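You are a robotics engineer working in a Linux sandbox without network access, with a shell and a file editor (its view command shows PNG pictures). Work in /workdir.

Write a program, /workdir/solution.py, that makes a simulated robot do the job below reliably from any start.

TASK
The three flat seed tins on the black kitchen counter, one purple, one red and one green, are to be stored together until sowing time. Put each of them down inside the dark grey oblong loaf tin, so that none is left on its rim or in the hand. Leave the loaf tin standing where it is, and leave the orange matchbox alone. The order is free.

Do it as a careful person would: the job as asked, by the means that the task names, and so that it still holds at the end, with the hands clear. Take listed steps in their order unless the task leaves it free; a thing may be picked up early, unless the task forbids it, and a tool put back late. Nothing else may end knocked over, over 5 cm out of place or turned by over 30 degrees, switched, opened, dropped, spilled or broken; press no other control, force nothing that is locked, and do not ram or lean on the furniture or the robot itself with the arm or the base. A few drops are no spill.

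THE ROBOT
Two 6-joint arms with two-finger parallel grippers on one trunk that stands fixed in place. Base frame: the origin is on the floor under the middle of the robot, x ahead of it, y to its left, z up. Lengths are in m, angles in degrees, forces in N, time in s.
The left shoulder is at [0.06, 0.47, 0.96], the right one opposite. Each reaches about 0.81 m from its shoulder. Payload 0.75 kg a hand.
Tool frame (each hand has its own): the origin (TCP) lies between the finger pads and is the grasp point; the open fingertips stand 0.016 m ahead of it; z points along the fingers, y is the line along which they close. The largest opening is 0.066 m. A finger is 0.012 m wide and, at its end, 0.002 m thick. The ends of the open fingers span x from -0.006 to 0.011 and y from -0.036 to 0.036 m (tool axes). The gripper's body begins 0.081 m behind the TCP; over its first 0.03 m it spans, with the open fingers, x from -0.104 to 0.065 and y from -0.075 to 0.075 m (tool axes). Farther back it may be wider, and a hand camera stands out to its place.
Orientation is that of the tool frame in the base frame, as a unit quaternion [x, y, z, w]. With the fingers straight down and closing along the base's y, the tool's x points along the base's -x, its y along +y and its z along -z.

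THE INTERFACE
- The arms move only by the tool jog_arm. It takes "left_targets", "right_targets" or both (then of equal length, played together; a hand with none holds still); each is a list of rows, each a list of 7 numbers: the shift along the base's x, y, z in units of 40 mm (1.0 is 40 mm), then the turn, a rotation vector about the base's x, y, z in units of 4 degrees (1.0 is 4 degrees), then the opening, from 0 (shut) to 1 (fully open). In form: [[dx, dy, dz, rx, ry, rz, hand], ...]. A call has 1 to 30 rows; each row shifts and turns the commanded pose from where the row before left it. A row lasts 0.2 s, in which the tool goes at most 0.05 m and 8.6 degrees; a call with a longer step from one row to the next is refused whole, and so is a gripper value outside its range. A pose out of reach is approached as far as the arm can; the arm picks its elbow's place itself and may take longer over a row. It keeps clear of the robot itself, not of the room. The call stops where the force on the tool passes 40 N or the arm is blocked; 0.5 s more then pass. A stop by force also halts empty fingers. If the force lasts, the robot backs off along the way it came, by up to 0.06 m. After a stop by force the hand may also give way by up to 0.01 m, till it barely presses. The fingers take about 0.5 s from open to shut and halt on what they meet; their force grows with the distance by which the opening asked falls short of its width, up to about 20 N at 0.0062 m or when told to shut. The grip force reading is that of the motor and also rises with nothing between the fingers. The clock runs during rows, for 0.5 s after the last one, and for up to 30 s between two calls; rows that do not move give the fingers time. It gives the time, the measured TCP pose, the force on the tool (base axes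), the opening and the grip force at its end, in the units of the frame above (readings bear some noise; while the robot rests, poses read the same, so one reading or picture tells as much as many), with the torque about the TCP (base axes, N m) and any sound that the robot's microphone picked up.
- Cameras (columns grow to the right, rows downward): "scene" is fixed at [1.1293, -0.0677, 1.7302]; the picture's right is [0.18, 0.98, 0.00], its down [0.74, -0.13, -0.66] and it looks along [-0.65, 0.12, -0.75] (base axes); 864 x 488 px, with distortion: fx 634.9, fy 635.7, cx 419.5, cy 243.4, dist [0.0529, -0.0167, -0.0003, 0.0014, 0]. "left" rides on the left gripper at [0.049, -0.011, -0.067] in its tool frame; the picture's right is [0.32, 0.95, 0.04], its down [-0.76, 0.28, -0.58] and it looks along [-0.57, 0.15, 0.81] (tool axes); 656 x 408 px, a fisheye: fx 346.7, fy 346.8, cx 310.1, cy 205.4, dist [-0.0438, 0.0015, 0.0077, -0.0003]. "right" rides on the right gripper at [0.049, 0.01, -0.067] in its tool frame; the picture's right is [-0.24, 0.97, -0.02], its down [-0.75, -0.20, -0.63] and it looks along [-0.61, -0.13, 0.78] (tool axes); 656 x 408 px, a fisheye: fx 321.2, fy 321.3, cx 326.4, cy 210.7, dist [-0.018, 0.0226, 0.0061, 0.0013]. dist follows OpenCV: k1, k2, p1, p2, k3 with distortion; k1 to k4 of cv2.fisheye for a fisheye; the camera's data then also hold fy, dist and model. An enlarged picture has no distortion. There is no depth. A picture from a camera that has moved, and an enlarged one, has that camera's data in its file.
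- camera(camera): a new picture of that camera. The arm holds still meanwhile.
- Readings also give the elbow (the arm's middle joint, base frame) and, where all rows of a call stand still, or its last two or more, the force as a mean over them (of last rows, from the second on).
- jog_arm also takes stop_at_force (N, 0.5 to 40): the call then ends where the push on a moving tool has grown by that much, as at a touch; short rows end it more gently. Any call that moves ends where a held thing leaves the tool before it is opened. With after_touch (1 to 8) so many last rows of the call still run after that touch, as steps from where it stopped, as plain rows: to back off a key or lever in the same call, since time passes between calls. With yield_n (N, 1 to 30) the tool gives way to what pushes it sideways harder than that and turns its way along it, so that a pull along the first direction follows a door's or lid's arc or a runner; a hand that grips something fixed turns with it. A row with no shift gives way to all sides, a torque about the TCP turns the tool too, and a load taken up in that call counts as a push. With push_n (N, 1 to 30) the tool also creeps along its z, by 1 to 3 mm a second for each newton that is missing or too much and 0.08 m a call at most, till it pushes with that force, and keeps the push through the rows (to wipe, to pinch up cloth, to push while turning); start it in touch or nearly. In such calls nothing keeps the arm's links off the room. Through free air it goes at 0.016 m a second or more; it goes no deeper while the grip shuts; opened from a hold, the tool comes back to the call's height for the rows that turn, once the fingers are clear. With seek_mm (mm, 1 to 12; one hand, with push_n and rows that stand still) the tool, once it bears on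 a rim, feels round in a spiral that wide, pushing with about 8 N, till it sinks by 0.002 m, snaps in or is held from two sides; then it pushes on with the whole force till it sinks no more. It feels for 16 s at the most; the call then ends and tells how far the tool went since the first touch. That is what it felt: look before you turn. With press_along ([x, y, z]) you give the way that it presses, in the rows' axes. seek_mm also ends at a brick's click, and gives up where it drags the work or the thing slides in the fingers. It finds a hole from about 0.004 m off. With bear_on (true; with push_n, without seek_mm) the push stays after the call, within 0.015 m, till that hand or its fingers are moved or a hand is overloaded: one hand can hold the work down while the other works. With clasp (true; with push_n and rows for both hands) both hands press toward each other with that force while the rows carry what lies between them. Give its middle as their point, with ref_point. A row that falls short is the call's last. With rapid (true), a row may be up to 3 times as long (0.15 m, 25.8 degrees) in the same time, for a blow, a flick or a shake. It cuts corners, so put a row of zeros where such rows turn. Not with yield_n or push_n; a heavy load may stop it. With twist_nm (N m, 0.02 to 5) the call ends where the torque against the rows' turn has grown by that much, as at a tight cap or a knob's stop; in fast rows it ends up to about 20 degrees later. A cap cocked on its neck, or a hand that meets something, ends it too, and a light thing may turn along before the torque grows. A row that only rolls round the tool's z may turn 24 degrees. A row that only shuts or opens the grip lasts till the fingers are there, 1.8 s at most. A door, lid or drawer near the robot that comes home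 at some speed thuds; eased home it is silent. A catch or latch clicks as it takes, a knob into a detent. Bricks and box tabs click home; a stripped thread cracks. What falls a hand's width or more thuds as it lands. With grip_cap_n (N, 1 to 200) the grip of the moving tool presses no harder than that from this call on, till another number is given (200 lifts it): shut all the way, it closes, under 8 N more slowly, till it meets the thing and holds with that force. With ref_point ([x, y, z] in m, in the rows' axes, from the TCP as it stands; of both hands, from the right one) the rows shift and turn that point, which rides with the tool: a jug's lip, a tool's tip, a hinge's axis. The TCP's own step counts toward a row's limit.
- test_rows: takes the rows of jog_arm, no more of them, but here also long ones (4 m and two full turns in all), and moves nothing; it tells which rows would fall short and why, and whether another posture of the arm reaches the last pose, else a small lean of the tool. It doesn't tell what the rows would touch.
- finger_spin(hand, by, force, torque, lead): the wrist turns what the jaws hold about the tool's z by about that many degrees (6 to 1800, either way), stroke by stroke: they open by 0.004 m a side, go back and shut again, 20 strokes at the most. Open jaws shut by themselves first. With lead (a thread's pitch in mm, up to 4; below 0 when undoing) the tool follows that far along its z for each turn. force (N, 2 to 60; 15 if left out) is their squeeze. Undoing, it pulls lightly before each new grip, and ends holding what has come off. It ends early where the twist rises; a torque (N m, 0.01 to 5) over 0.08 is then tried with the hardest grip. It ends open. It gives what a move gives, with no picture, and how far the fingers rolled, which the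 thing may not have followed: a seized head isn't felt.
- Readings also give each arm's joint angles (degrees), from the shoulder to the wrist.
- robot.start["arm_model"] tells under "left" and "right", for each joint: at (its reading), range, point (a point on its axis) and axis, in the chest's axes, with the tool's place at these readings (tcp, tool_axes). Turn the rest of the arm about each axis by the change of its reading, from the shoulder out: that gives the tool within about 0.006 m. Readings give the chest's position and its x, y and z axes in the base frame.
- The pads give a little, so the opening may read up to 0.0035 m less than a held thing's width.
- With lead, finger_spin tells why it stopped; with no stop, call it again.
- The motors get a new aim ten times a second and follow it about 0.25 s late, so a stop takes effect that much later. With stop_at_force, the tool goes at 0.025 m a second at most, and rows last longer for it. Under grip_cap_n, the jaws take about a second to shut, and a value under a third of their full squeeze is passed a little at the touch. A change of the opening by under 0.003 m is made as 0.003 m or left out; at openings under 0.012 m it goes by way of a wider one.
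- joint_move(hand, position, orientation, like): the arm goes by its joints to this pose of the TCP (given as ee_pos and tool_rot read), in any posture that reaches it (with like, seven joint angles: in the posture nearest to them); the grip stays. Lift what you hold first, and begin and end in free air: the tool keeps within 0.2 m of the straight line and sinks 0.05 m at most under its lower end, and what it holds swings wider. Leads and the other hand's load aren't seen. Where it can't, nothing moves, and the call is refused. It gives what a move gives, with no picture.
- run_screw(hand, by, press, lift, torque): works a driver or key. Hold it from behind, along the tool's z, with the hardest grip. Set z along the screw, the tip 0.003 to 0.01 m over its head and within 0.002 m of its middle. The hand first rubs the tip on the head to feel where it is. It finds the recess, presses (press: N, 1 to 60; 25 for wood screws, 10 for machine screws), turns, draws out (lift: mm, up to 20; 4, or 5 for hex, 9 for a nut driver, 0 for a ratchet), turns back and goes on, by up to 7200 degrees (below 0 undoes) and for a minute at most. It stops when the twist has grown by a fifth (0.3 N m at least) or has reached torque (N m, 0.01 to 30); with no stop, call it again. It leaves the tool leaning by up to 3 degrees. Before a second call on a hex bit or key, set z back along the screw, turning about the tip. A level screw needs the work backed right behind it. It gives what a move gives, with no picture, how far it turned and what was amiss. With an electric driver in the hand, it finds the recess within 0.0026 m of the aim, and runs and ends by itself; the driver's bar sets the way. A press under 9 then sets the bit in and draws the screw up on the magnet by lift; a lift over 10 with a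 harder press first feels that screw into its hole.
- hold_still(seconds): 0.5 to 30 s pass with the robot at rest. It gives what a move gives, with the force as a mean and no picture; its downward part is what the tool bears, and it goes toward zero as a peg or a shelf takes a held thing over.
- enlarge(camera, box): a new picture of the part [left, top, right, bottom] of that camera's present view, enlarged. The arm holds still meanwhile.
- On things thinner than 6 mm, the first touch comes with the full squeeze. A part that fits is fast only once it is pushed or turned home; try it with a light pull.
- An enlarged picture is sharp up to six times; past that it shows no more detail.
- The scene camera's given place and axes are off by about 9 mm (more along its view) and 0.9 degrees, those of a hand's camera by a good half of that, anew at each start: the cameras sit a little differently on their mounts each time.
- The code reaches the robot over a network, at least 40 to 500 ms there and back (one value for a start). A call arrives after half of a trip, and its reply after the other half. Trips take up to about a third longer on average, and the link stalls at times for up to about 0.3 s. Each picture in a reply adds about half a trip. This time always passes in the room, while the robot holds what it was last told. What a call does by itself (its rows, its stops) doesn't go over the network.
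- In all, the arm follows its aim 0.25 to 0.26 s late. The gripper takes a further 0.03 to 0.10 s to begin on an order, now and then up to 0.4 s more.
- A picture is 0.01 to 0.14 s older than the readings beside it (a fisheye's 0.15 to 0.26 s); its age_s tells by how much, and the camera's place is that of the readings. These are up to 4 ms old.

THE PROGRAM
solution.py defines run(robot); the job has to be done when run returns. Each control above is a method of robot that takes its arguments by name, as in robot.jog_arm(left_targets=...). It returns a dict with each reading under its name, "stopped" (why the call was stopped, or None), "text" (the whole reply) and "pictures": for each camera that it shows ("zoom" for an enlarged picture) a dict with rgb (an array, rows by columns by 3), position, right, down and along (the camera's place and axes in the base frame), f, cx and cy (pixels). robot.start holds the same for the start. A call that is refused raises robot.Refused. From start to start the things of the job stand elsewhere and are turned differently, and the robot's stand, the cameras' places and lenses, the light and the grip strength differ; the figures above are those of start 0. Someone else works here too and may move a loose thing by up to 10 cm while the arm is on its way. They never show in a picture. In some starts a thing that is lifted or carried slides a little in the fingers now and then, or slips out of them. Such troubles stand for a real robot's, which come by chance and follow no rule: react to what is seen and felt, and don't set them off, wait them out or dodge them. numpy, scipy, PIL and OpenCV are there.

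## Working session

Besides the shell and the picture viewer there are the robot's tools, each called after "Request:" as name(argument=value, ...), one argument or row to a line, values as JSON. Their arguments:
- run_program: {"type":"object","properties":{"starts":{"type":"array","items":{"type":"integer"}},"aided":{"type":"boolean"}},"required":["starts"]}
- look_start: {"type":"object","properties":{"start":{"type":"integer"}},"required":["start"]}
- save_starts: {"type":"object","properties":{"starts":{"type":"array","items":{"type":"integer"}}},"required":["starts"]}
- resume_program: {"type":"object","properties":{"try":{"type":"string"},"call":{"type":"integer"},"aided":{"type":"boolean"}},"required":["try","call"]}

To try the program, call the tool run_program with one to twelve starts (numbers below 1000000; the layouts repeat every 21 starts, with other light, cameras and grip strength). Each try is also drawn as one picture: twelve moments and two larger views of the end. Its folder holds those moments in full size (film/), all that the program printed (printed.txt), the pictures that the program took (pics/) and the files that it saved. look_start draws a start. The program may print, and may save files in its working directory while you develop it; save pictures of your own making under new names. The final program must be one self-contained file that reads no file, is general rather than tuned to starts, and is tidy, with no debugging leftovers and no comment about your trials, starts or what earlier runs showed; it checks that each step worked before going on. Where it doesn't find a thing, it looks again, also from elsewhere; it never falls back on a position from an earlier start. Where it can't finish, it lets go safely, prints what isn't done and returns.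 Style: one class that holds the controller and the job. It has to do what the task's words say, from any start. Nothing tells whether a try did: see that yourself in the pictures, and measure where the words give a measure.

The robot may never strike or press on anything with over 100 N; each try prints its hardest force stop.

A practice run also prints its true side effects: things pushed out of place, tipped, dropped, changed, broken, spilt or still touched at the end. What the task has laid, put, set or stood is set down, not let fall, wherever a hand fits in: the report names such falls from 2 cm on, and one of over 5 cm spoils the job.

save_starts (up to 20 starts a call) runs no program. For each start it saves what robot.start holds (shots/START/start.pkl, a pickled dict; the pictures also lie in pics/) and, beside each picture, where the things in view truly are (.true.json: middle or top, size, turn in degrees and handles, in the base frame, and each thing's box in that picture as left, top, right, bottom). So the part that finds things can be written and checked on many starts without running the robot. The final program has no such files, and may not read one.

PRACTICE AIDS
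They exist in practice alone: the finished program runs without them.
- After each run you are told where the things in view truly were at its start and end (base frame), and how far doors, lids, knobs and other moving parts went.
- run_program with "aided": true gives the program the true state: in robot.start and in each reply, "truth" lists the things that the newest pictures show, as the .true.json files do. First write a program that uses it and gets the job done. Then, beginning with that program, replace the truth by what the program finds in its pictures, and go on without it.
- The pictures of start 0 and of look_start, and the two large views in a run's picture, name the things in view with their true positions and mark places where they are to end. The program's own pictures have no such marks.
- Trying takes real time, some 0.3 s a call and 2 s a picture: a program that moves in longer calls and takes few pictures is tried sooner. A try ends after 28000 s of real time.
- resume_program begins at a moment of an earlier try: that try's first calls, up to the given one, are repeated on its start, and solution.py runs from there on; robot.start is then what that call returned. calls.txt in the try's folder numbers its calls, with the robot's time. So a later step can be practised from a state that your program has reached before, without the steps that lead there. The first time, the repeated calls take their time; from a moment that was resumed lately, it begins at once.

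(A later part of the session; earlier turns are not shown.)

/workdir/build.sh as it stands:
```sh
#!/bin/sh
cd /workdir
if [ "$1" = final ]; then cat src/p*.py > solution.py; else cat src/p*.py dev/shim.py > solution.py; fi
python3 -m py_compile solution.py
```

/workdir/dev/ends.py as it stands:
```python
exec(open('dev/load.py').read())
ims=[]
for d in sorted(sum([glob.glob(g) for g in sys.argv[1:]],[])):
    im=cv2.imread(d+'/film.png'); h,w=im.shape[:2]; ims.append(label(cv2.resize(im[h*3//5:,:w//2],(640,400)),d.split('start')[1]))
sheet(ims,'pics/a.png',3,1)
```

```bash
cd /workdir && ./build.sh final && cmp solution.py solution_final_030.py && echo restored; for s in 121 114 108 123; do echo == $s; grep "STOPPED" runs/032_start$s/log.txt | cut -c1-200; done; echo; grep -n "!!" runs/032_start121/log.txt | cut -c1-330 | head; echo; sed -n '/STORE green/,$p' runs/032_start114/log.txt | cut -c1-200
```

```text
restored
== 121
   move #87 r z 145 e_tool -63.7 16.7 91.6 dz -112.9 q [  52   68   17  -29   81 -109] F -14.6 -19.8 -5.4 gap 58.2 STOPPED
   move #89 r z 145 e_tool -44.2 11.8 64.1 dz -78.7 q [  52   63   20  -29   79 -110] F -2.9 -3.7 -4.8 gap 58.2 STOPPED
   move #91 r z 145 e_tool -40.2 11.0 58.7 dz -72.0 q [  52   62   21  -29   79 -110] F -7.1 -11.4 -5.1 gap 58.2 STOPPED
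   move #93 r z 145 e_tool -37.3 9.6 54.7 dz -66.9 q [  52   62   20  -29   79 -111] F -4.2 -6.5 -4.6 gap 58.2 STOPPED
   move #98 r z 145 e_tool 158.6 -33.2 100.8 dz -17.8 q [  51   57   21  -28   79 -109] F 15.2 20.7 8.3 gap 58.2 STOPPED
   move #100 r z 145 e_tool 154.6 -31.8 100.1 dz -19.0 q [  51   56   22  -27   78 -103] F 13.3 16.6 9.2 gap 58.2 STOPPED
   move #102 r z 145 e_tool 152.0 -31.3 97.9 dz -18.2 q [ 50  55  23 -26  78 -99] F 11.5 13.4 7.6 gap 58.2 STOPPED
== 114
   move #65 r z 117 e_tool -33.3 -13.8 35.7 dz -50.7 q [ 37  63  19  10  61 148] F -20.7 -16.6 -7.2 gap 61.7 STOPPED
== 108
   move #21 r z 145 e_tool -6.8 -0.9 12.7 dz -14.4 q [  22   17   81  -10   54 -163] F 0.8 -1.0 -1.3 gap 0.0 STOPPED
   move #53 r z 121 e_tool -42.0 -35.6 56.4 dz -78.8 q [ 35  66  19   2  58 134] F -6.2 -4.1 -2.1 gap 61.9 STOPPED
   move #56 r z 122 e_tool 5.8 13.9 18.0 dz -3.3 q [ 35  59  21   3  57 134] F 24.6 17.0 7.4 gap 66.0 STOPPED
   move #58 r z 122 e_tool 7.5 14.5 11.9 dz 2.2 q [ 35  58  23   3  56 134] F 4.8 3.7 1.7 gap 66.0 STOPPED
   move #124 l z 121 e_tool -46.2 18.5 45.4 dz -67.3 q [ -47   67   19   -4   52 -151] F -16.2 17.4 -6.8 gap 61.9 STOPPED
== 123
   move #33 l z 116 e_tool -44.6 39.1 55.5 dz -81.3 q [ -40   66   21   -1   55 -135] F 8.5 -5.5 1.1 gap 61.2 STOPPED
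   move #36 l z 122 e_tool -10.7 -38.8 22.9 dz -7.0 q [ -40   59   22   -1   54 -135] F -5.0 4.5 -3.0 gap 66.0 STOPPED
   move #38 l z 122 e_tool -9.3 -35.6 16.9 dz -3.2 q [ -40   57   25   -2   53 -134] F 3.4 -2.6 -0.7 gap 66.0 STOPPED

118:  !! 86 jog_arm stopped in row 5 (right hand): the force on the tool passed its limit at 40 N (the readings are from after the stop); the commanded pose is now the measured one []
121:  !! 88 jog_arm stopped in row 7 (right hand): the force on the tool passed its limit at 40 N (the readings are from after the stop); the commanded pose is now the measured one []
124:  !! 90 jog_arm stopped in row 4 (right hand): the force on the tool passed its limit at 40 N (the readings are from after the stop); the commanded pose is now the measured one []
127:  !! 92 jog_arm stopped in row 4 (right hand): the force on the tool passed its limit at 40 N (the readings are from after the stop); the commanded pose is now the measured one []
137:  !! 97 jog_arm stopped in row 7 (right hand): the force on the tool passed its limit at 40 N (the readings are from after the stop); the commanded pose is now the measured one []
140:  !! 99 jog_arm stopped in row 7 (right hand): the force on the tool passed its limit at 40 N (the readings are from after the stop); the commanded pose is now the measured one []
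143:  !! 101 jog_arm stopped in row 6 (right hand): the force on the tool passed its limit at 40 N (the readings are from after the stop); the commanded pose is now the measured one []

STORE green
   move #71 r z 223 e_tool 0.9 0.0 -0.4 dz 0.4 q [ -1 -29  98  -1 110   1] F 1.0 1.6 -9.3 gap 65.7 
   move #73 l z 118 e_tool 0.8 -0.5 -0.4 dz 0.9 q [ -28   43   45  -20   62 -119] F -19.9 10.9 -7.0 gap 66.0 
  mount left -0.8 2.4 0.5 True
 look 25 #75 left  ['green'] g/73/69/0 g/69/65/0 L/0/0/0 L/0/0/0 t0.4
      err loaf 5.0 0.4 2.8 0.4 size 0.6 0.7 0.6 | g -0.3 -0.1 1.3 tilt 0 0 | tin 55.0 75.0 18.6
  grip left z -8.0 -39.6 -91.5 at 1.5 8.9 7.3 cost 11 onward [ 3.  4.  8. 14.  8.  5.  4.]
  grip right z -0.8 -65.3 -75.7 at -1.0 3.2 12.1 cost 1731 onward [ 0.  2.  5. 10.  6.  2.  1.]
   move #77 l z 118 e_tool -1.1 1.5 0.2 dz -0.4 q [-44  52  27  24  83 109] F 9.7 -9.2 7.9 gap 66.0 
   move #80 l z 76 e_tool 0.6 1.9 -5.2 dz 5.1 q [-44  56  27  23  84 108] F -2.8 1.1 4.2 gap 66.0 
 look 26 #81 left  ['green', 'loaf'] g/61/60/1 g/61/60/1 L/34/8/1 L/34/5/0 t0.1
      err loaf 4.1 0.8 2.4 0.4 size 0.7 0.7 0.5 | g -0.2 -0.4 1.3 tilt 0 0 | tin 55.0 75.1 18.6
   move #82 l z 40 e_tool -1.9 1.9 -0.1 dz -0.6 q [-42  62  22  22  86 107] F -25.3 21.9 -6.7 gap 66.0 
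   move #83 l z 40 e_tool -2.6 -1.4 3.7 dz -4.5 q [-42  61  24  22  85 107] F 26.4 -24.9 4.4 gap 66.0 
   move #84 l z 40 e_tool 1.8 0.5 -1.5 dz 2.2 q [-42  61  23  22  85 107] F -5.6 4.1 -7.7 gap 66.0 
 look 27 #85 left  ['green'] g/67/58/10 g/61/54/6 L/0/0/0 L/0/0/0 t0.1
      err loaf 5.3 0.1 2.6 0.4 size 0.1 0.4 0.3 | g -0.1 -1.1 1.3 tilt 0 0 | tin 54.8 74.8 18.6
   move #86 l z 17 e_tool 0.3 0.4 -1.2 dz 1.2 q [-41  66  17  22  88 109] F -24.0 21.4 -6.8 gap 66.0 
 look 28 #87 left  ['green'] g/64/61/4 g/59/56/4 L/0/0/0 L/0/0/0 t0.1
      err loaf 4.8 0.5 2.7 0.4 size 0.1 0.4 0.3 | g -0.1 -1.0 1.3 tilt 0 0 | tin 54.8 74.8 18.6
   move #88 l z 17 e_tool -0.8 -0.4 0.4 dz -0.7 q [-41  66  19  21  87 108] F 23.4 -22.3 3.1 gap 66.0 
 look 29 #89 left  ['green'] g/62/60/0 g/57/57/0 L/0/0/0 L/0/0/0 t0.1
      err loaf 4.8 0.5 2.7 0.4 size 0.1 0.4 0.3 | g -0.1 -1.0 1.3 tilt 0 0 | tin 54.8 74.8 18.6
   fingers #90 0.0 -> 56.4 30.9 tin 54.8 74.8 18.6
   move #91 l z 142 e_tool 0.9 -2.1 4.1 dz -3.4 q [-41  54  20  23  84 112] F -1.6 1.5 -8.3 gap 56.4 
pick True
 look 30 #92 left  ['green', 'loaf'] g/50/40/14 g/49/25/5 g/50/38/4 g/49/23/2 L/55/17/2 L/55/14/2 t0.2
      err loaf 4.3 0.6 1.3 0.4 size 0.7 0.7 0.5 | g -0.2 -1.1 0.8 tilt 12 13 | tin 55.0 75.0 18.6
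 look 31 #93 scene zoom ['green', 'loaf', 'red'] L/86/39/0 L/86/36/0 L/85/32/0 g/51/50/1 g/51/50/1 r/54/52/0 r/52/50/0 r/54/36/0 r/52/35/0 t0.4
      err loaf 4.2 0.6 1.7 0.4 size 0.8 0.8 0.5 | r -0.1 -0.6 0.8 tilt 0 1 | g -0.8 -0.9 0.8 tilt 12 13 | tin 55.0 75.1 18.6
  put -4.5 45.2 65.0 42.9 -2.8 cost 32 tin z 55 held 4.9 0.2 9.9 pitch 23
   move #94 l z 142 e_tool 1.2 -0.0 -0.3 dz 1.1 q [-47  59  18  14  53 162] F -4.0 4.2 0.6 gap 56.4 
 look 32 #96 left  ['green', 'loaf'] g/46/38/0 g/48/40/0 g/46/30/0 g/48/32/0 L/32/14/1 L/32/11/0 t0.2
      err loaf 3.1 0.4 1.7 0.2 size 0.7 0.7 0.4 | g -1.6 -0.5 1.5 tilt 28 29 | tin 55.0 75.0 18.6
 look 33 #97 scene zoom ['green', 'loaf', 'red'] L/70/30/0 L/70/26/0 L/71/22/0 L/75/3/4 L/82/-9/1 g/32/31/1 g/32/31/1 r/54/50/0 r/52/50/0 r/54/35/0 r/52/35/0 t0.5
      err loaf 3.1 0.6 1.5 0.3 size 0.5 0.6 0.4 | r -0.0 -0.5 0.6 tilt 0 1 | g -0.7 -0.9 1.5 tilt 28 28 | tin 55.0 75.0 18.6
  put -5.1 45.2 64.9 42.5 -3.0 cost 32 tin z 55 held 5.0 0.2 9.8 pitch 23
   move #98 l z 109 e_tool 1.0 0.5 -1.0 dz 1.4 q [-47  61  18  15  55 160] F -11.9 15.0 -2.8 gap 56.4 
 look 34 #99 left  ['green', 'loaf'] g/49/49/0 g/47/47/0 g/49/39/0 g/47/37/0 L/27/12/0 L/27/8/0 t0.1
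      err loaf 3.0 0.6 1.6 0.3 size 0.5 0.6 0.4 | g -0.6 -0.1 1.3 tilt 24 24 | tin 55.0 75.0 18.6
 look 35 #100 scene zoom ['green', 'loaf', 'red'] L/65/29/0 L/65/26/0 L/64/21/0 g/32/29/1 g/31/28/1 r/37/33/0 r/35/33/0 r/37/23/0 r/35/23/0 t0.4
      err loaf 3.0 0.6 1.7 0.3 size 0.5 0.6 0.4 | r -0.0 -0.4 0.6 tilt 0 1 | g -0.3 -0.2 1.4 tilt 24 24 | tin 54.9 75.0 18.5
  put -7.9 45.8 64.8 42.2 -1.9 cost 32 tin z 54 held 5.1 0.2 9.7 pitch 23
   move #101 l z 72 e_tool 0.0 2.7 -0.1 dz -0.0 q [-47  66  16  14  57 159] F 4.9 -5.5 4.2 gap 56.4 
   move #102 l z 72 e_tool 4.2 0.6 -4.1 dz 5.8 q [-47  65  15  13  58 160] F 2.4 -4.7 -1.4 gap 56.4 
  put -8.0 45.4 64.9 43.1 -1.8 cost 32 tin z 54 held 5.1 0.2 9.7 pitch 23
   move #103 l z 58 e_tool 2.1 -1.9 -1.2 dz 2.4 q [-47  65  20  15  54 158] F 23.6 -26.2 3.5 gap 56.4 
   move #104 l z 58 e_tool 4.3 -0.6 -3.9 dz 5.8 q [-47  65  19  15  54 158] F 22.4 -22.2 4.9 gap 56.4 
   fingers #105 63.4 -> 63.4 0.0 tin 54.9 75.0 18.5
put True
   move #106 l z 117 e_tool 1.7 1.2 -1.5 dz 2.3 q [-47  60  21  15  51 159] F 9.5 -9.4 -1.9 gap 63.4 
   move #107 l z 173 e_tool -2.9 -1.6 2.9 dz -4.4 q [-43  48  30  10  60 130] F 22.9 -22.3 8.7 gap 66.0 
refound green 23 @36
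 look 36 #109 left  ['green', 'loaf', 'red'] g/74/33/36 g/37/0/1 g/74/30/23 g/37/0/1 r/32/29/1 r/26/25/1 r/32/21/0 r/26/18/0 L/66/30/0 L/66/27/0 t0.3
      err loaf 2.5 1.5 1.6 0.1 size 0.4 0.6 0.3 | r 0.1 -0.4 0.7 tilt 0 1 | g -0.0 -0.9 1.2 tilt 49 49 | tin 54.9 75.0 18.5
   move #111 l z 224 e_tool 0.8 -0.7 -0.8 dz 0.8 q [  0 -29  98  -1 111  -2] F 6.8 -2.8 8.3 gap 66.0 
 look 37 #113 scene  ['green', 'loaf', 'red'] L/92/39/1 L/92/36/0 L/92/32/0 r/33/33/0 r/32/32/0 r/33/23/0 r/32/22/0 g/54/53/1 g/54/53/1 g/54/37/0 g/54/37/0 t0.5
      err loaf 3.0 0.5 1.5 0.3 size 0.4 0.6 0.3 | r 0.2 -0.5 0.7 tilt 0 1 | g -0.2 -0.1 2.4 tilt 49 49 | tin 54.9 75.0 18.5
```

```bash
cd /workdir && wc -l src/*.py && sed -n '/STORE green/,$p' runs/032_start121/log.txt | grep -v "err loaf" | cut -c1-170
```

```text
  312 src/p1_geometry.py
  221 src/p2_vision.py
  358 src/p3_belief.py
  123 src/p4_motion.py
  220 src/p5_plan.py
  236 src/p6_job.py
 1470 total
STORE green
   move #70 r z 120 e_tool -2.2 1.5 -0.4 dz -0.4 q [ 38  43  46  12  59 133] F -17.7 -15.4 -4.7 gap 65.0 
 look 25 #72 right  ['green'] g/79/78/1 g/79/78/1 L/0/0/0 L/0/0/0 t0.1
  grip left z -3.8 -58.2 -81.2 at 0.6 18.2 5.2 cost 1163 onward [1172. 1151. 1165. 1223. 1197. 1132. 1165.]
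  grip right z 1.2 -48.8 -87.2 at -0.2 9.8 6.3 cost 5 onward [2. 1. 0. 0. 0. 1. 3.]
   move #74 r z 120 e_tool -0.4 -1.5 -0.8 dz 0.6 q [  55   54   27  -30   78 -107] F -16.8 -27.3 -9.3 gap 65.0 
   move #77 r z 76 e_tool -2.0 1.3 1.1 dz -2.0 q [  55   58   28  -30   78 -106] F -13.8 -18.9 -4.3 gap 65.0 
 look 26 #78 right  ['green'] g/78/77/1 g/77/76/1 L/0/0/0 L/0/0/0 t0.1
   move #79 r z 39 e_tool 1.5 -0.4 -2.7 dz 3.1 q [  53   63   24  -29   79 -107] F -20.2 -28.1 -4.7 gap 65.0 
   move #80 r z 39 e_tool 3.1 -1.1 -2.9 dz 4.0 q [  53   64   23  -30   79 -107] F -1.3 0.1 4.4 gap 65.0 
   move #81 r z 39 e_tool -1.0 0.9 2.3 dz -2.5 q [  53   64   24  -29   79 -107] F 4.4 6.2 4.2 gap 65.0 
 look 27 #82 right  ['green'] g/77/77/0 g/76/76/0 L/0/0/0 L/0/0/0 t0.1
   move #83 r z 16 e_tool -1.4 -0.8 -0.6 dz -0.1 q [  52   69   18  -29   81 -108] F -21.0 -26.9 -3.1 gap 65.0 
 look 28 #84 right  ['green'] g/65/65/0 g/64/63/0 L/0/0/0 L/0/0/0 t0.1
   fingers #85 0.0 -> 58.2 32.8 tin 59.2 80.5 18.6
  !! 86 jog_arm stopped in row 5 (right hand): the force on the tool passed its limit at 40 N (the readings are from after the stop); the commanded pose is now the measur
   move #87 r z 145 e_tool -63.7 16.7 91.6 dz -112.9 q [  52   68   17  -29   81 -109] F -14.6 -19.8 -5.4 gap 58.2 STOPPED
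stop(force)
  !! 88 jog_arm stopped in row 7 (right hand): the force on the tool passed its limit at 40 N (the readings are from after the stop); the commanded pose is now the measur
   move #89 r z 145 e_tool -44.2 11.8 64.1 dz -78.7 q [  52   63   20  -29   79 -110] F -2.9 -3.7 -4.8 gap 58.2 STOPPED
stop(force)
  !! 90 jog_arm stopped in row 4 (right hand): the force on the tool passed its limit at 40 N (the readings are from after the stop); the commanded pose is now the measur
   move #91 r z 145 e_tool -40.2 11.0 58.7 dz -72.0 q [  52   62   21  -29   79 -110] F -7.1 -11.4 -5.1 gap 58.2 STOPPED
stop(force)
  !! 92 jog_arm stopped in row 4 (right hand): the force on the tool passed its limit at 40 N (the readings are from after the stop); the commanded pose is now the measur
   move #93 r z 145 e_tool -37.3 9.6 54.7 dz -66.9 q [  52   62   20  -29   79 -111] F -4.2 -6.5 -4.6 gap 58.2 STOPPED
stop(force)
   move #94 r z 145 e_tool 1.0 0.8 0.1 dz 0.3 q [  52   57   17  -30   80 -114] F 23.1 31.5 8.3 gap 58.2 
pick True
 look 29 #95 right  ['green', 'red'] g/59/58/1 g/58/56/1 g/59/47/0 g/58/45/0 r/22/22/0 r/21/21/0 r/22/15/0 r/21/15/0 L/0/0/0 L/0/0/0 t0.1
 look 30 #96 scene zoom ['green', 'loaf', 'purple', 'red'] L/92/38/1 L/92/34/0 L/92/31/0 g/31/31/0 g/31/31/0 p/80/78/0 p/82/80/0 p/80/55/0 p/82/56/0 r/77/76/1 r/79/78/1 r
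  put 3.8 46.0 -179.9 26.9 -0.4 cost 8 tin z 33 held 7.1 -0.2 10.7 pitch 29
  !! 97 jog_arm stopped in row 7 (right hand): the force on the tool passed its limit at 40 N (the readings are from after the stop); the commanded pose is now the measur
   move #98 r z 145 e_tool 158.6 -33.2 100.8 dz -17.8 q [  51   57   21  -28   79 -109] F 15.2 20.7 8.3 gap 58.2 STOPPED
stop(force)
  !! 99 jog_arm stopped in row 7 (right hand): the force on the tool passed its limit at 40 N (the readings are from after the stop); the commanded pose is now the measur
   move #100 r z 145 e_tool 154.6 -31.8 100.1 dz -19.0 q [  51   56   22  -27   78 -103] F 13.3 16.6 9.2 gap 58.2 STOPPED
stop(force)
  !! 101 jog_arm stopped in row 6 (right hand): the force on the tool passed its limit at 40 N (the readings are from after the stop); the commanded pose is now the measu
   move #102 r z 145 e_tool 152.0 -31.3 97.9 dz -18.2 q [ 50  55  23 -26  78 -99] F 11.5 13.4 7.6 gap 58.2 STOPPED
stop(force)
   move #104 r z 145 e_tool -1.2 1.4 1.3 dz -1.7 q [ 20  27  65  21  70 123] F 17.3 7.4 2.2 gap 58.2 
 look 31 #106 right  ['green', 'loaf', 'purple'] g/53/45/0 g/58/56/0 g/53/37/0 g/58/45/0 p/40/34/0 p/41/40/0 p/40/24/0 p/41/28/0 L/25/6/0 L/25/3/0 t0.2
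 look 32 #107 scene zoom ['green', 'loaf', 'purple', 'red'] L/68/25/0 L/68/22/0 L/70/18/0 g/34/28/0 g/33/29/0 p/80/80/0 p/82/82/0 p/80/56/0 p/82/57/0 r/77/77/0 r/79/79/0 
  put 3.8 46.0 -179.9 26.9 -0.4 cost 8 tin z 33 held 7.2 -0.3 10.6 pitch 29
   move #108 r z 89 e_tool -1.7 0.4 1.3 dz -1.9 q [ 20  28  74  23  61 119] F 2.4 1.2 6.6 gap 58.2 
 look 33 #109 right  ['green', 'loaf', 'purple'] g/59/58/0 g/58/57/0 g/59/46/0 g/58/46/0 p/42/30/0 p/42/36/0 p/42/21/0 p/42/25/0 L/33/16/0 L/33/12/0 t0.2
 look 34 #110 scene zoom ['green', 'loaf', 'purple', 'red'] L/71/30/0 L/71/27/0 L/71/23/0 L/67/14/6 g/34/34/0 g/33/33/0 p/79/78/0 p/82/82/0 p/79/55/0 p/82/57/0 r/42/40/0 
  put 3.6 43.4 -179.9 27.2 0.2 cost 9 tin z 33 held 7.3 -0.2 10.6 pitch 29
   move #111 r z 54 e_tool -0.5 -0.1 1.0 dz -1.1 q [ 20  30  78  24  55 116] F 2.9 1.4 6.8 gap 58.2 
  put 3.5 43.6 -179.8 26.8 0.2 cost 8 tin z 33 held 7.3 -0.2 10.6 pitch 29
   move #112 r z 39 e_tool -0.8 -0.2 0.1 dz -0.5 q [ 20  31  80  25  53 114] F 4.2 1.1 6.9 gap 58.2 
   fingers #113 65.2 -> 65.3 0.0 tin 59.2 80.5 18.6
put True
   move #114 r z 120 e_tool -2.1 -1.0 0.7 dz -1.6 q [ 20  27  70  22  65 121] F 0.5 1.4 -9.4 gap 65.3 
   move #115 r z 126 e_tool 0.6 0.5 -2.1 dz 2.2 q [ 22  25  71  18  65 117] F 21.0 6.7 4.4 gap 65.3 
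 look 35 #117 right  ['green', 'loaf', 'purple'] g/88/84/0 g/78/75/0 g/88/59/0 g/78/52/0 p/31/20/0 p/34/32/0 p/31/18/1 p/34/23/0 L/61/20/0 L/61/16/0 t0.2
   move #118 r z 232 e_tool -0.3 0.4 -1.8 dz 1.8 q [  2 -31  99  -2 108   3] F 4.8 2.3 -2.5 gap 65.3 
 look 36 #120 scene  ['green', 'loaf', 'purple', 'red'] L/92/36/0 L/92/32/0 L/92/29/0 p/58/52/0 p/62/57/0 p/58/37/0 p/62/41/0 g/77/70/1 g/79/70/1 g/77/50/0 g/79/51/0 r/22
```

```bash
cd /workdir && grep -n "def " solution.py | awk -F'def ' '{print $1 $2}' | tr -s ' ' | cut -c1-70 | paste - - | column -t -s$'\t' | cut -c1-150
```

```text
bash: column: command not found
```

```bash
cd /workdir && cat src/p4_motion.py
```

```text
    # ------------------------------------------------------------ moving

    def take_reading(self, hand, reply):
        """Notes where an arm has got to."""
        self.reading = reply
        joints = inverse(hand, self.read_pose(hand))
        keep = 0.95 * np.exp(-norm(joints - self.joints[hand]) / 0.7)
        drift = UNKNOWNS[hand, "play"][1] * np.sqrt(1 - keep ** 2)
        self.belief = loosened(self.belief, (hand, "play"), drift, keep)
        self.joints[hand] = joints

    def lead(self, hand, joints):
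        """How far the commands have to be ahead of the joints, against weight and friction."""
        return sag(joints) + self.extra_sag[hand] + self.friction[hand] * self.heading[hand]

    def send(self, hand, commands):
        """Plays joint commands as rows of jog_arm. Tells whether they all ran."""
        rows, before = [], self.command[hand]
        for command in commands:
            for count in range(1, 200):
                poses = forward(hand, np.linspace(before, command, count + 1))
                steps = np.array([np.r_[(origin(b) - origin(a)) / 0.04, turn_between(a, b) / (4 * DEG)]
                                  for a, b in zip(poses, poses[1:])])
                if norm(steps[:, :3], axis=1).max() < 1.15 and norm(steps[:, 3:], axis=1).max() < 2.1:
                    break
            rows += [step + [float(self.opening[hand] / FULL_GAP)] for step in steps.tolist()]
            before = command
        self.parked.discard(hand)
        for first in range(0, len(rows), 30):
            self.take_reading(hand, self.robot.jog_arm(**{f"{hand}_targets": rows[first:first + 30]}))
            if self.reading["stopped"] or "out of reach" in self.reading["text"]:
                self.command[hand], self.heading[hand] = self.joints[hand], np.zeros(6)
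                self.take_command(hand, self.joints[hand] + sag(self.joints[hand]))
                return False
        self.command[hand] = before
        return True

    def take_command(self, hand, joints):
        """Commands a pose outright. Rows only add to the robot's commanded pose, and a high force
        on either arm resets that for both."""
        joints = np.clip(joints, *JOINT_STOPS)
        pose = forward(hand, joints)
        try:
            self.take_reading(hand, self.robot.joint_move(
                hand=hand, position=origin(pose).tolist(), like=list(self.reading[f"{hand}_joint angles"]),
                orientation=Rotation.from_matrix(pose[:3, :3]).as_quat().tolist()))
        except self.robot.Refused:
            return
        self.command[hand] = self.joints[hand] if self.reading["stopped"] else joints

    def trace(self, hand, poses, pace):
        """Takes the tool through poses on straight lines, pace metres a row. Tells whether it ran through."""
        path = [self.joints[hand]]
        for pose in poses:
            start = origin(self.tool_at(hand, path[-1]))
            goal = self.joints_for(hand, self.reachable(hand, pose))
            if abs(goal[5] - path[-1][5]) > 340 * DEG:
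                goal[5] = path[-1][5]
            count = 2 + int(max(norm(origin(pose) - start) / pace, abs(goal - path[-1]).max() / (6 * DEG)))
            shares = (1 - np.cos(np.linspace(0, np.pi, count + 1)[1:, None])) / 2
            sweep = path[-1] + shares * (goal - path[-1])
            line = make_pose(self.tool_at(hand, sweep)[:, :3, :3], start + shares * (origin(pose) - start))
            change = self.joints_for(hand, self.reachable(hand, line)) - sweep
            path += list(sweep + (change + np.pi) % (2 * np.pi) - np.pi)
        commands = []
        for index, joints in enumerate(path):
            ahead = path[min(index + 2, len(path) - 1)] - joints
            self.heading[hand] = np.where(abs(ahead) > 0.08 * DEG, np.sign(ahead), self.heading[hand])
            commands.append(joints + self.lead(hand, joints))
        if not self.send(hand, np.clip(commands, *JOINT_STOPS)):
            return False
        unexpected = self.command[hand] - self.joints[hand] - self.lead(hand, self.joints[hand])
        unexpected = np.clip(unexpected, -0.6 * DEG, 0.6 * DEG)
        self.extra_sag[hand] = np.clip(self.extra_sag[hand] + 0.4 * unexpected, -DEG, DEG)
        self.friction[hand] = np.clip(self.friction[hand] + 0.12 * unexpected * self.heading[hand],
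                                      0.5 * JOINT_FRICTION, 1.8 * JOINT_FRICTION)
        return True

    def move(self, hand, pose, pace=0.025):
        """Moves to a pose. Joint friction alone can stop a stretched arm by force, so such an arm
        goes on for as long as it gains ground and keeps its load. Tells whether it got there."""
        ways = []
        while not self.trace(hand, [pose], pace):
            now = self.pose(hand)
            ways.append(norm(origin(now) - origin(pose)) + 0.1 * norm(turn_between(now, pose)))
            stuck = len(ways) > 3 and ways[-1] > ways[-4] - 3 * MM
            dropped = self.opening[hand] == 0 and not self.holds(hand)
            if stuck or dropped or self.joints[hand][2] > STRETCHED:
                return False
        return True

    def set_fingers(self, hand, gap, rows=3):
        self.opening[hand] = min(gap, FULL_GAP)
        return self.send(hand, [self.command[hand]] * rows)

    def travel_height(self, hand):
        return self.rim_level() + (0.075 if self.holds(hand) else 0.05)

    def raised(self, hand, pose, by=None):
        """A pose lifted (to the travelling height, if not told), leaning rather than stretching the arm."""
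        by = max(self.travel_height(hand) - pose[2, 3], 0) if by is None else by
        reach = (UPPER_ARM + FOREARM) * np.cos(max(self.joints_for(hand, pose)[2], 0) / 2)
        return self.reachable(hand, shift(by * UP) @ pose, np.clip(reach, EASY_REACH, FULL_REACH))

    def lift(self, hand):
        """Goes straight up to the travelling height. Tells whether it is there."""
        pose = self.pose(hand)
        high_enough = pose[2, 3] > self.travel_height(hand) - 8 * MM
        return high_enough or self.move(hand, self.raised(hand, pose), 0.012)

    def travel(self, hand, pose):
        """Goes up and over everything on the counter to above a pose. Tells whether it got there."""
        arrived = self.lift(hand) and self.move(hand, self.raised(hand, pose))
        if arrived:
            self.take_command(hand, self.command[hand])
        return arrived

    def park(self, *hands):
        for hand in hands:
            away = shift(SHOULDER[hand] + PARKED) @ turn("y", np.pi)
            if hand not in self.parked and self.travel(hand, away):
                self.parked.add(hand)
```

```bash
cd /workdir && cat src/p6_job.py
```

```text
    # ------------------------------------------------------------ the steps of the job

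    def is_near(self, hand, pose, tolerance):
        """Whether the TCP is within so many mm of a pose: across the jaws' line, along it, and in height."""
        error, closing = origin(self.pose(hand)) - origin(pose), unit(pose[:3, 1] * [1, 1, 0])
        return np.all(abs(np.array([np.cross(closing, UP), closing, UP]) @ error) / MM < tolerance)

    def settle(self, hand, pose, tolerance, pace, tries=3):
        """Moves to a pose, making up for what the joints fall short. Tells whether nothing stopped it."""
        for _ in range(tries):
            if not self.move(hand, pose, pace):
                return False
            if self.is_near(hand, pose, tolerance):
                break
        return True

    def holds(self, hand):
        return self.opening[hand] == 0 and self.gap(hand) > self.size("tin")[2] - 7 * MM

    def is_stored(self, name):
        return self.is_inside(name) and name not in self.fallen

    def forget(self, name):
        self.lost_at[name] = [origin(self.pose(name))]
        del self.holder[name]

    @staticmethod
    def nearest_hand(point):
        return min(HANDS, key=lambda hand: norm(point - SHOULDER[hand]))

    def haul(self, name):
        """How far the arm that is nearest to a tin has to reach for the loaf tin."""
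        return norm(origin(self.pose("loaf")) - SHOULDER[self.nearest_hand(origin(self.pose(name)))])

    def inspect(self, hand, point):
        """Looks down on a point with a hand's camera, the other arm out of the way. Gives the things seen."""
        self.park(OTHER[hand])
        self.lift(hand)
        self.opening[hand] = FULL_GAP
        self.travel(hand, self.plan_view(hand, point))
        return self.look(hand)

    def approach(self, hand, name, local, stages):
        """Steers the tool by pictures to a pose in a tin's frame, in stages of (rise, tolerance).
        Tells whether it got there with the tin and the loaf tin still in their places."""
        height, planned = self.terrain(without=name), self.pose_in("loaf", name)

        def goal(rise):
            tool = self.pose(name) @ local
            closing = unit(tool[:3, 1] * [1, 1, 0])
            back = closing * (closing @ tool[:3, 2]) - tool[:3, 2]
            tool = shift(rise * back / back[2] * [1, 1, 0]) @ tool
            if rise > 0.04:
                rise = max(rise, self.overlap(height, tool, self.gripper(hand, self.opening[hand]), 3))
            return self.raised(hand, tool, rise)

        arrived = self.travel(hand, goal(stages[0][0]))
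        self.see_loaf(self.take_view("scene"))
        if not arrived or far_apart(planned, self.pose_in("loaf", name)):
            return False
        for rise, tolerance in stages:
            pace, tries = 0.005 + 0.15 * rise, 3 if rise else 1
            for _ in range(3):
                if not self.settle(hand, goal(rise), 0.75 * np.array(tolerance), pace, tries):
                    return False
                if name not in self.look(hand) or far_apart(planned, self.pose_in("loaf", name)):
                    return False
                if self.is_near(hand, goal(rise), tolerance):
                    break
                if not self.is_near(hand, goal(rise), 9 + rise / MM):
                    return False
        return True

    def pick_up(self, hand, name, grip):
        """Grips a tin (with the tool at grip in its frame) and lifts it. Tells whether it is in the hand."""
        width = self.grip_width(self.pose(name))
        self.opening[hand] = min(width + 0.02, FULL_GAP)
        stages = ((0.06, (15, 8, 15)), (0.023, (5, 2, 4)), (0, (6, 4, 2.5)))
        if self.approach(hand, name, grip, stages):
            self.set_fingers(hand, 0.0)
        if not self.holds(hand) or abs(self.gap(hand) - width) > 7 * MM:
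            self.distrust(hand)
            return False
        held = self.pose_in(hand, name)
        between = held[:3, abs(held[1, :3]).argmax()]
        squared = nudge(np.r_[0, 0, 0, np.cross(between, [0, np.sign(between[1]), 0])]) @ held
        self.hand_over(name, hand, self.pose(hand) @ make_pose(squared[:3, :3], origin(held) * [1, 0, 1]),
                       1.2 * MM, 2.5 * DEG)
        return self.lift(hand) and self.holds(hand)

    def set_down(self, hand, name):
        """Lowers the held tin into the loaf tin, looking at both on the way, and lets go.
        Tells whether it got that far."""
        plan, rises = None, []
        for _ in range(14):
            loaf, held = self.pose("loaf"), self.pose_in(hand, name)
            if rises or not plan:
                self.look(hand)
                if "loaf" not in self.look("scene", origin(loaf) + 0.05 * UP):
                    self.look("scene")
            if plan and (far_apart(loaf, self.pose("loaf")) or far_apart(held, self.pose_in(hand, name))):
                plan = None
            afresh = plan is None
            plan = self.plan_set_down(hand, self.pose_in(hand, name), self.terrain(), plan)
            if afresh:
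                rises, arrived = [0.05, 0.015], self.travel(hand, plan.pose)
            elif rises:
                arrived = self.settle(hand, self.raised(hand, plan.pose, rises.pop(0)), (2.5, 2.5, 6), 0.01)
            else:
                self.settle(hand, plan.pose, (4, 4, 2), 0.004, 2)
                return self.release(hand, name)
            if not self.holds(hand):
                return False
            if not arrived:
                plan = None
        return False

    def release(self, hand, name):
        """Opens the fingers just enough for the tin to lie down. Tells whether they still had it."""
        if not self.holds(hand):
            return False
        self.set_fingers(hand, self.gap(hand) + 7 * MM)
        self.fallen.discard(name)
        tin = self.pose(name)
        place = np.r_[tin[:2, 3], self.terrain()(origin(tin)) + self.size("tin")[2] / 2]
        lying = shift(place) @ turn("z", np.arctan2(tin[1, 0], tin[0, 0]))
        self.hand_over(name, "loaf", lying, 7 * MM, 10 * DEG)
        self.belief = loosened(self.belief, "loaf", [2 * MM, 2 * MM, 1 * DEG])
        return True

    def push(self, hand, name, path):
        """Lowers the shut fingers beside a tin and pushes it along a path given in its frame."""
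        if self.approach(hand, name, path[0], [(0.045, (15, 15, 15))]):
            start, *onward = self.pose(name) @ path
            self.set_fingers(hand, PUSHING_GAP)
            descent = [self.raised(hand, start, rise) for rise in (0.02, 0)]
            if all(self.settle(hand, pose, (3, 3, 2.5), 0.005) for pose in descent):
                self.trace(hand, onward, 0.004)
            self.forget(name)

    def put_back(self, hand, name, home):
        """Empties the hand. A tin that it still holds is put down first, if possible where it came from."""
        if self.holder[name] == hand and self.holds(hand):
            tool = home if self.travel(hand, home) else self.pose(hand)
            tin, height = tool @ self.pose_in(hand, name), self.terrain()
            rise = max(self.overlap(height, tin, tin_points(self.size("tin")), 1),
                       self.overlap(height, tool, self.gripper(hand, self.gap(hand)), 3))
            if self.holds(hand):
                self.move(hand, self.raised(hand, tool, rise), 0.005)
        if self.holder[name] == hand and not self.holds(hand):
            self.fallen.add(name)
            print(f"The {name} tin slipped from the fingers.")
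        if self.opening[hand] == 0:
            self.set_fingers(hand, self.gap(hand) + 8 * MM)

    def carry(self, hand, name, path):
        """Takes a tin over into the loaf tin and looks whether it lies there."""
        home = self.pose(name) @ path[0]
        try:
            stored = self.pick_up(hand, name, path[0]) and self.set_down(hand, name)
        finally:
            self.put_back(hand, name, home)
        if self.holder[name] == hand or stored and name not in self.inspect(hand, origin(self.pose(name))):
            self.forget(name)

    def store(self, name):
        """One attempt at getting a tin into the loaf tin, or at least to a better place.
        Tells whether another attempt makes sense."""
        hand = self.nearest_hand(origin(self.pose(name)))
        if name not in self.inspect(hand, origin(self.pose(name))):
            self.forget(name)
        elif not self.is_stored(name):
            plan = self.plan_step(name)
            if plan.hand != hand:
                self.inspect(plan.hand, origin(self.pose(name)))
                plan = self.plan_step(name)
            if plan.cost > AWKWARD and self.is_inside(name):
                return False
            if plan.cost > HOPELESS:
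                self.forget(name)
                return False
            self.park(OTHER[plan.hand])
            plan.step(plan.hand, name, plan.path)
            self.lift(plan.hand)
        return True

    def search_for(self, thing):
        """Looks for a thing from the scene camera with the arms away, then from above wherever it may be.
        Tells whether it was found."""
        self.park(*HANDS)
        if thing in self.look("scene"):
            return True
        spots = [*self.glimpses.get(thing, [])[:2], *self.lost_at.get(thing, []),
                 *transform(self.pose("loaf"), LOOKOUTS)]
        spots = np.multiply(spots, [1, 1, 0]) + origin(self.pose("counter"))
        return any(thing in self.inspect(self.nearest_hand(spot), spot) for spot in spots)

    def next_thing(self, attempts):
        """What to see to next, if anything. A tin that fell into the loaf tin is laid down anew before
        another can cover it. Then comes what is missing, then the tins beside the arm that is nearer
        to the loaf tin, for it to fill the far end."""
        waiting = [name for name in TINS if not self.is_stored(name)] if self.loaf_found else ["loaf"]
        return min((thing for thing in waiting if attempts[thing] < MOST_ATTEMPTS), default=None,
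                   key=lambda thing: (not self.is_inside(thing), attempts[thing] // 3,
                                      thing in self.holder and self.haul(thing)))

    def work(self):
        """Sees to one thing after another, until a look with both arms away shows nothing more to do."""
        attempts = dict.fromkeys(TINS + ("loaf",), 0)
        self.park(*HANDS)
        self.look("scene")
        while thing := self.next_thing(attempts):
            promising = self.store(thing) if thing in self.holder else self.search_for(thing)
            attempts[thing] += 1 if promising else 4
            if not self.next_thing(attempts):
                self.park(*HANDS)
            self.look("scene")

    def run(self):
        try:
            self.work()
        except self.robot.Refused as refusal:
            print(f"Stopped early, because the robot refused a call: {refusal}")
        left_out = [name for name in TINS if not self.is_inside(name)]
        if not self.loaf_found:
            print("Not done: the loaf tin was not found, so no seed tin is stored.")
        elif left_out:
            print(f"Not done: these seed tins were not seen inside the loaf tin: {', '.join(left_out)}.")
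        elif self.fallen:
            print(f"Not done: these seed tins lie in the loaf tin as they fell: {', '.join(self.fallen)}.")
        else:
            print("Done: all three seed tins lie inside the loaf tin.")


def run(robot):
    SeedTinJob(robot).run()
```

```bash
cd /workdir && cmp solution.py solution_final_030.py && echo "final build in place" && grep -c "development only" solution.py; grep -nE "^(class|import|from) " solution.py
```

```text
final build in place
0
10:from itertools import product
11:from types import SimpleNamespace
13:import cv2
14:import numpy as np
15:from numpy.linalg import inv, norm
16:from scipy import ndimage
17:from scipy.spatial.transform import Rotation
534:class SeedTinJob:
```

Request:
run_program(
  starts=[124,125,126,127,128,129,130,131,132,133,134,135],
)

```text
start 124: the program ran to its end; ended at 175 s after 107 calls; force stops 0; side effects: none; picture: runs/033_start124/film.png
truly, at the start (base frame, m): seed tin middle [0.365, -0.327, 0.924], turned 101.0 degrees; loaf tin top [0.475, -0.1, 0.918], turned -169.0 degrees; seed tin middle [0.531, -0.267, 0.924], turned 174.0 degrees; seed tin middle [0.436, 0.079, 0.924], turned -97.0 degrees; loaf tin middle [0.475, -0.1, 0.948], turned -169.0 degrees; mug middle [0.667, 0.526, 0.958], turned 128.0 degrees
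truly, at the end (base frame, m): seed tin middle [0.529, -0.091, 0.928], turned 5.0 degrees; loaf tin top [0.475, -0.1, 0.918], turned -169.0 degrees; seed tin middle [0.423, -0.111, 0.928], turned -169.0 degrees; seed tin middle [0.427, -0.116, 0.947], turned -168.0 degrees
Done: all three seed tins lie inside the loaf tin.

start 125: the program ran to its end; ended at 192 s after 103 calls; force stops 0; side effects: none; picture: runs/033_start125/film.png
truly, at the start (base frame, m): seed tin middle [0.412, -0.388, 0.917], turned 28.0 degrees; loaf tin top [0.544, -0.241, 0.911], turned 174.0 degrees; seed tin middle [0.635, -0.393, 0.917], turned 124.0 degrees; seed tin middle [0.559, -0.094, 0.917], turned 15.0 degrees; loaf tin middle [0.544, -0.241, 0.943], turned 174.0 degrees
truly, at the end (base frame, m): seed tin middle [0.604, -0.247, 0.921], turned 173.0 degrees; loaf tin top [0.544, -0.241, 0.911], turned 174.0 degrees; seed tin middle [0.502, -0.236, 0.921], turned 174.0 degrees; seed tin middle [0.585, -0.242, 0.94], turned -5.0 degrees
truly, parts that move: peninsula second drawer slides from 0 (shut) to 410 (open) mm: 0 at the start, 0 to 0 on the way, 0 at the end
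Done: all three seed tins lie inside the loaf tin.

start 126: the program ran to its end; ended at 284 s after 134 calls; force stops 0; side effects: none; picture: runs/033_start126/film.png
truly, at the start (base frame, m): seed tin middle [0.451, -0.245, 0.915], turned 68.0 degrees; loaf tin top [0.619, -0.074, 0.911], turned 168.0 degrees; seed tin middle [0.66, -0.239, 0.915], turned -21.0 degrees; seed tin middle [0.575, 0.086, 0.915], turned -63.0 degrees; loaf tin middle [0.619, -0.074, 0.944], turned 168.0 degrees
truly, at the end (base frame, m): seed tin middle [0.663, -0.082, 0.92], turned 153.0 degrees; loaf tin top [0.618, -0.075, 0.911], turned 168.0 degrees; seed tin middle [0.588, -0.059, 0.92], turned -12.0 degrees; seed tin middle [0.569, -0.054, 0.937], turned -9.0 degrees
truly, parts that move: peninsula second drawer slides from 0 (shut) to 410 (open) mm: 0 at the start, 0 to 0 on the way, 0 at the end
Done: all three seed tins lie inside the loaf tin.

start 127: the program ran to its end; ended at 235 s after 132 calls; force stops 0; side effects: none; picture: runs/033_start127/film.png
truly, at the start (base frame, m): seed tin middle [0.478, -0.467, 0.928], turned -36.0 degrees; loaf tin top [0.549, -0.286, 0.924], turned 174.0 degrees; seed tin middle [0.591, -0.437, 0.928], turned -166.0 degrees; seed tin middle [0.558, -0.139, 0.928], turned -85.0 degrees; loaf tin middle [0.549, -0.286, 0.957], turned 174.0 degrees
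truly, at the end (base frame, m): seed tin middle [0.607, -0.289, 0.933], turned -21.0 degrees; loaf tin top [0.549, -0.285, 0.924], turned 174.0 degrees; seed tin middle [0.491, -0.275, 0.933], turned -6.0 degrees; seed tin middle [0.61, -0.29, 0.95], turned -28.0 degrees; loaf tin middle [0.549, -0.285, 0.957], turned 174.0 degrees
truly, parts that move: peninsula second drawer slides from 0 (shut) to 410 (open) mm: 30.7 at the start, 30.7 to 30.7 on the way, 30.7 at the end
The green tin slipped from the fingers.
Done: all three seed tins lie inside the loaf tin.

start 128: the program ran to its end; ended at 189 s after 107 calls; force stops 0; side effects: none; picture: runs/033_start128/film.png
truly, at the start (base frame, m): seed tin middle [0.361, -0.132, 0.923], turned 48.0 degrees; loaf tin top [0.463, 0.005, 0.919], turned -174.0 degrees; seed tin middle [0.526, -0.106, 0.923], turned -170.0 degrees; seed tin middle [0.376, 0.125, 0.923], turned 3.0 degrees; loaf tin middle [0.463, 0.005, 0.95], turned -174.0 degrees; matchbox middle [0.596, 0.17, 0.928], turned 96.0 degrees
truly, at the end (base frame, m): seed tin middle [0.411, -0.003, 0.927], turned 6.0 degrees; loaf tin top [0.463, 0.005, 0.919], turned -174.0 degrees; seed tin middle [0.408, 0.007, 0.945], turned -171.0 degrees; seed tin middle [0.513, 0.004, 0.927], turned 7.0 degrees
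truly, parts that move: peninsula second drawer slides from 0 (shut) to 410 (open) mm: 0 at the start, 0 to 0 on the way, 0 at the end
Done: all three seed tins lie inside the loaf tin.

start 129: the program ran to its end; ended at 240 s after 125 calls; force stops 8, the hardest at 40 N; side effects: none; picture: runs/033_start129/film.png
truly, at the start (base frame, m): seed tin middle [0.517, -0.314, 0.911], turned 103.0 degrees; loaf tin top [0.577, -0.063, 0.906], turned -177.0 degrees; seed tin middle [0.632, -0.205, 0.911], turned 138.0 degrees; seed tin middle [0.55, 0.083, 0.911], turned -160.0 degrees; mug middle [0.652, 0.449, 0.945], turned 142.0 degrees
truly, at the end (base frame, m): seed tin middle [0.637, -0.055, 0.915], turned 178.0 degrees; loaf tin top [0.577, -0.063, 0.906], turned -177.0 degrees; seed tin middle [0.526, -0.06, 0.915], turned -176.0 degrees; seed tin middle [0.543, -0.066, 0.933], turned -162.0 degrees
truly, parts that move: peninsula top drawer slides from 0 (shut) to 410 (open) mm: 79 at the start, 79 to 79 on the way, 79 at the end
Done: all three seed tins lie inside the loaf tin.

start 130: the program ran to its end; ended at 291 s after 149 calls; force stops 0; side effects: none; picture: runs/033_start130/film.png
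truly, at the start (base frame, m): seed tin middle [0.398, -0.108, 0.914], turned -179.0 degrees; loaf tin top [0.598, 0.004, 0.909], turned 177.0 degrees; seed tin middle [0.618, -0.105, 0.914], turned -97.0 degrees; seed tin middle [0.486, 0.177, 0.914], turned 77.0 degrees; loaf tin middle [0.598, 0.004, 0.941], turned 177.0 degrees
truly, at the end (base frame, m): seed tin middle [0.566, 0.005, 0.919], turned -174.0 degrees; loaf tin top [0.597, 0.003, 0.909], turned 177.0 degrees; seed tin middle [0.554, 0.011, 0.956], turned -20.0 degrees; seed tin middle [0.566, 0.006, 0.937], turned 15.0 degrees
The green tin slipped from the fingers.
Done: all three seed tins lie inside the loaf tin.

start 131: the program ran to its end; ended at 262 s after 122 calls; force stops 0; side effects: none; picture: runs/033_start131/film.png
truly, at the start (base frame, m): seed tin middle [0.435, -0.168, 0.926], turned 158.0 degrees; loaf tin top [0.568, -0.029, 0.92], turned -178.0 degrees; seed tin middle [0.61, -0.156, 0.926], turned -141.0 degrees; seed tin middle [0.509, 0.106, 0.926], turned 141.0 degrees; loaf tin middle [0.568, -0.029, 0.949], turned -178.0 degrees
truly, at the end (base frame, m): seed tin middle [0.627, -0.023, 0.929], turned 162.0 degrees; loaf tin top [0.568, -0.029, 0.92], turned -178.0 degrees; seed tin middle [0.507, -0.028, 0.929], turned 1.0 degrees; seed tin middle [0.51, -0.041, 0.949], turned 179.0 degrees
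truly, parts that move: peninsula top drawer slides from 0 (shut) to 410 (open) mm: 74.3 at the start, 74.3 to 74.3 on the way, 74.3 at the end
Done: all three seed tins lie inside the loaf tin.

start 132: the program ran to its end; ended at 254 s after 126 calls; force stops 0; side effects: none; picture: runs/033_start132/film.png
truly, at the start (base frame, m): seed tin middle [0.449, -0.133, 0.926], turned -89.0 degrees; loaf tin top [0.58, -0.017, 0.92], turned 176.0 degrees; seed tin middle [0.575, -0.156, 0.926], turned -149.0 degrees; seed tin middle [0.522, 0.106, 0.926], turned -101.0 degrees; loaf tin middle [0.58, -0.017, 0.949], turned 176.0 degrees
truly, at the end (base frame, m): seed tin middle [0.533, -0.009, 0.929], turned -11.0 degrees; loaf tin top [0.579, -0.017, 0.92], turned 176.0 degrees; seed tin middle [0.535, -0.018, 0.948], turned 166.0 degrees; seed tin middle [0.512, -0.015, 0.967], turned -103.0 degrees
truly, parts that move: peninsula second drawer slides from 0 (shut) to 410 (open) mm: 0 at the start, 0 to 0 on the way, 0 at the end
Done: all three seed tins lie inside the loaf tin.

start 133: the program ran to its end; ended at 257 s after 127 calls; force stops 0; side effects: none; picture: runs/033_start133/film.png
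truly, at the start (base frame, m): seed tin middle [0.311, -0.259, 0.928], turned 43.0 degrees; loaf tin top [0.487, -0.096, 0.923], turned -171.0 degrees; seed tin middle [0.54, -0.281, 0.928], turned 142.0 degrees; seed tin middle [0.435, 0.127, 0.928], turned -135.0 degrees; loaf tin middle [0.487, -0.096, 0.955], turned -171.0 degrees
truly, at the end (base frame, m): seed tin middle [0.539, -0.088, 0.932], turned -177.0 degrees; loaf tin top [0.486, -0.096, 0.923], turned -171.0 degrees; seed tin middle [0.436, -0.106, 0.932], turned 8.0 degrees; seed tin middle [0.442, -0.104, 0.949], turned -168.0 degrees
truly, parts that move: peninsula second drawer slides from 0 (shut) to 410 (open) mm: 68.7 at the start, 68.7 to 68.7 on the way, 68.7 at the end
The green tin slipped from the fingers.
Done: all three seed tins lie inside the loaf tin.

start 134: the program ran to its end; ended at 183 s after 105 calls; force stops 0; side effects: none; picture: runs/033_start134/film.png
truly, at the start (base frame, m): seed tin middle [0.385, -0.337, 0.928], turned 6.0 degrees; loaf tin top [0.528, -0.149, 0.923], turned -180.0 degrees; seed tin middle [0.604, -0.293, 0.928], turned 146.0 degrees; seed tin middle [0.549, -0.007, 0.928], turned 105.0 degrees; loaf tin middle [0.528, -0.149, 0.952], turned -180.0 degrees; mug middle [0.625, 0.604, 0.963], turned 130.0 degrees
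truly, at the end (base frame, m): seed tin middle [0.574, -0.144, 0.932], turned -180.0 degrees; loaf tin top [0.528, -0.149, 0.923], turned 180.0 degrees; seed tin middle [0.464, -0.142, 0.932], turned -179.0 degrees; seed tin middle [0.463, -0.14, 0.951], turned -173.0 degrees
Done: all three seed tins lie inside the loaf tin.

start 135: the program ran to its end; ended at 156 s after 106 calls; force stops 0; side effects: none; picture: runs/033_start135/film.png
truly, at the start (base frame, m): seed tin middle [0.474, -0.179, 0.922], turned -175.0 degrees; loaf tin top [0.624, -0.021, 0.917], turned 175.0 degrees; seed tin middle [0.58, -0.18, 0.922], turned 17.0 degrees; seed tin middle [0.57, 0.129, 0.922], turned -51.0 degrees; loaf tin middle [0.624, -0.021, 0.947], turned 175.0 degrees
truly, at the end (base frame, m): seed tin middle [0.608, -0.019, 0.926], turned 165.0 degrees; loaf tin top [0.624, -0.021, 0.917], turned 174.0 degrees; seed tin middle [0.603, -0.02, 0.944], turned -20.0 degrees; seed tin middle [0.581, -0.024, 0.961], turned -114.0 degrees
truly, parts that move: peninsula second drawer slides from 0 (shut) to 410 (open) mm: 0 at the start, 0 to 0 on the way, 0 at the end
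Done: all three seed tins lie inside the loaf tin.
```

```bash
cd /workdir && python3 dev/ends.py 'runs/033*' && cmp solution.py runs/033_start135/solution.py && cmp solution.py runs/029_start100/solution.py && echo same-file; echo slips:; grep -c slipped runs/029_*/printed.txt runs/030_*/printed.txt runs/033_*/printed.txt | grep -v ":0"; python3 - <<'E'
import json,glob
for s,top in {130:0.956,132:0.967,135:0.961}.items():
    for k in range(s%21,140,21):
        fs=glob.glob(f'shots/{k}/pics/000_scene.true.json')
        if fs:
            T=json.load(open(fs[0]))['things']
            L=[t for t in T if t['name']=='loaf tin' and 'centre' in t]; t=[t for t in T if t['name']=='seed tin'][0]
            if L: print(s,'layout of',k,L[0]['centre'],'rim',L[0]['foot_top_z'][1],'stack top',round(top+t['size'][2]/2,4)); break
E
```

```text
same-file
slips:
runs/029_start100/printed.txt:2
runs/029_start101/printed.txt:4
runs/029_start106/printed.txt:1
runs/030_start117/printed.txt:1
runs/033_start127/printed.txt:1
runs/033_start130/printed.txt:1
runs/033_start133/printed.txt:1
130 layout of 4 [0.598, 0.004, 0.941] rim 0.977 stack top 0.9655
132 layout of 6 [0.58, -0.017, 0.949] rim 0.982 stack top 0.9765
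135 layout of 9 [0.624, -0.021, 0.947] rim 0.98 stack top 0.97
```

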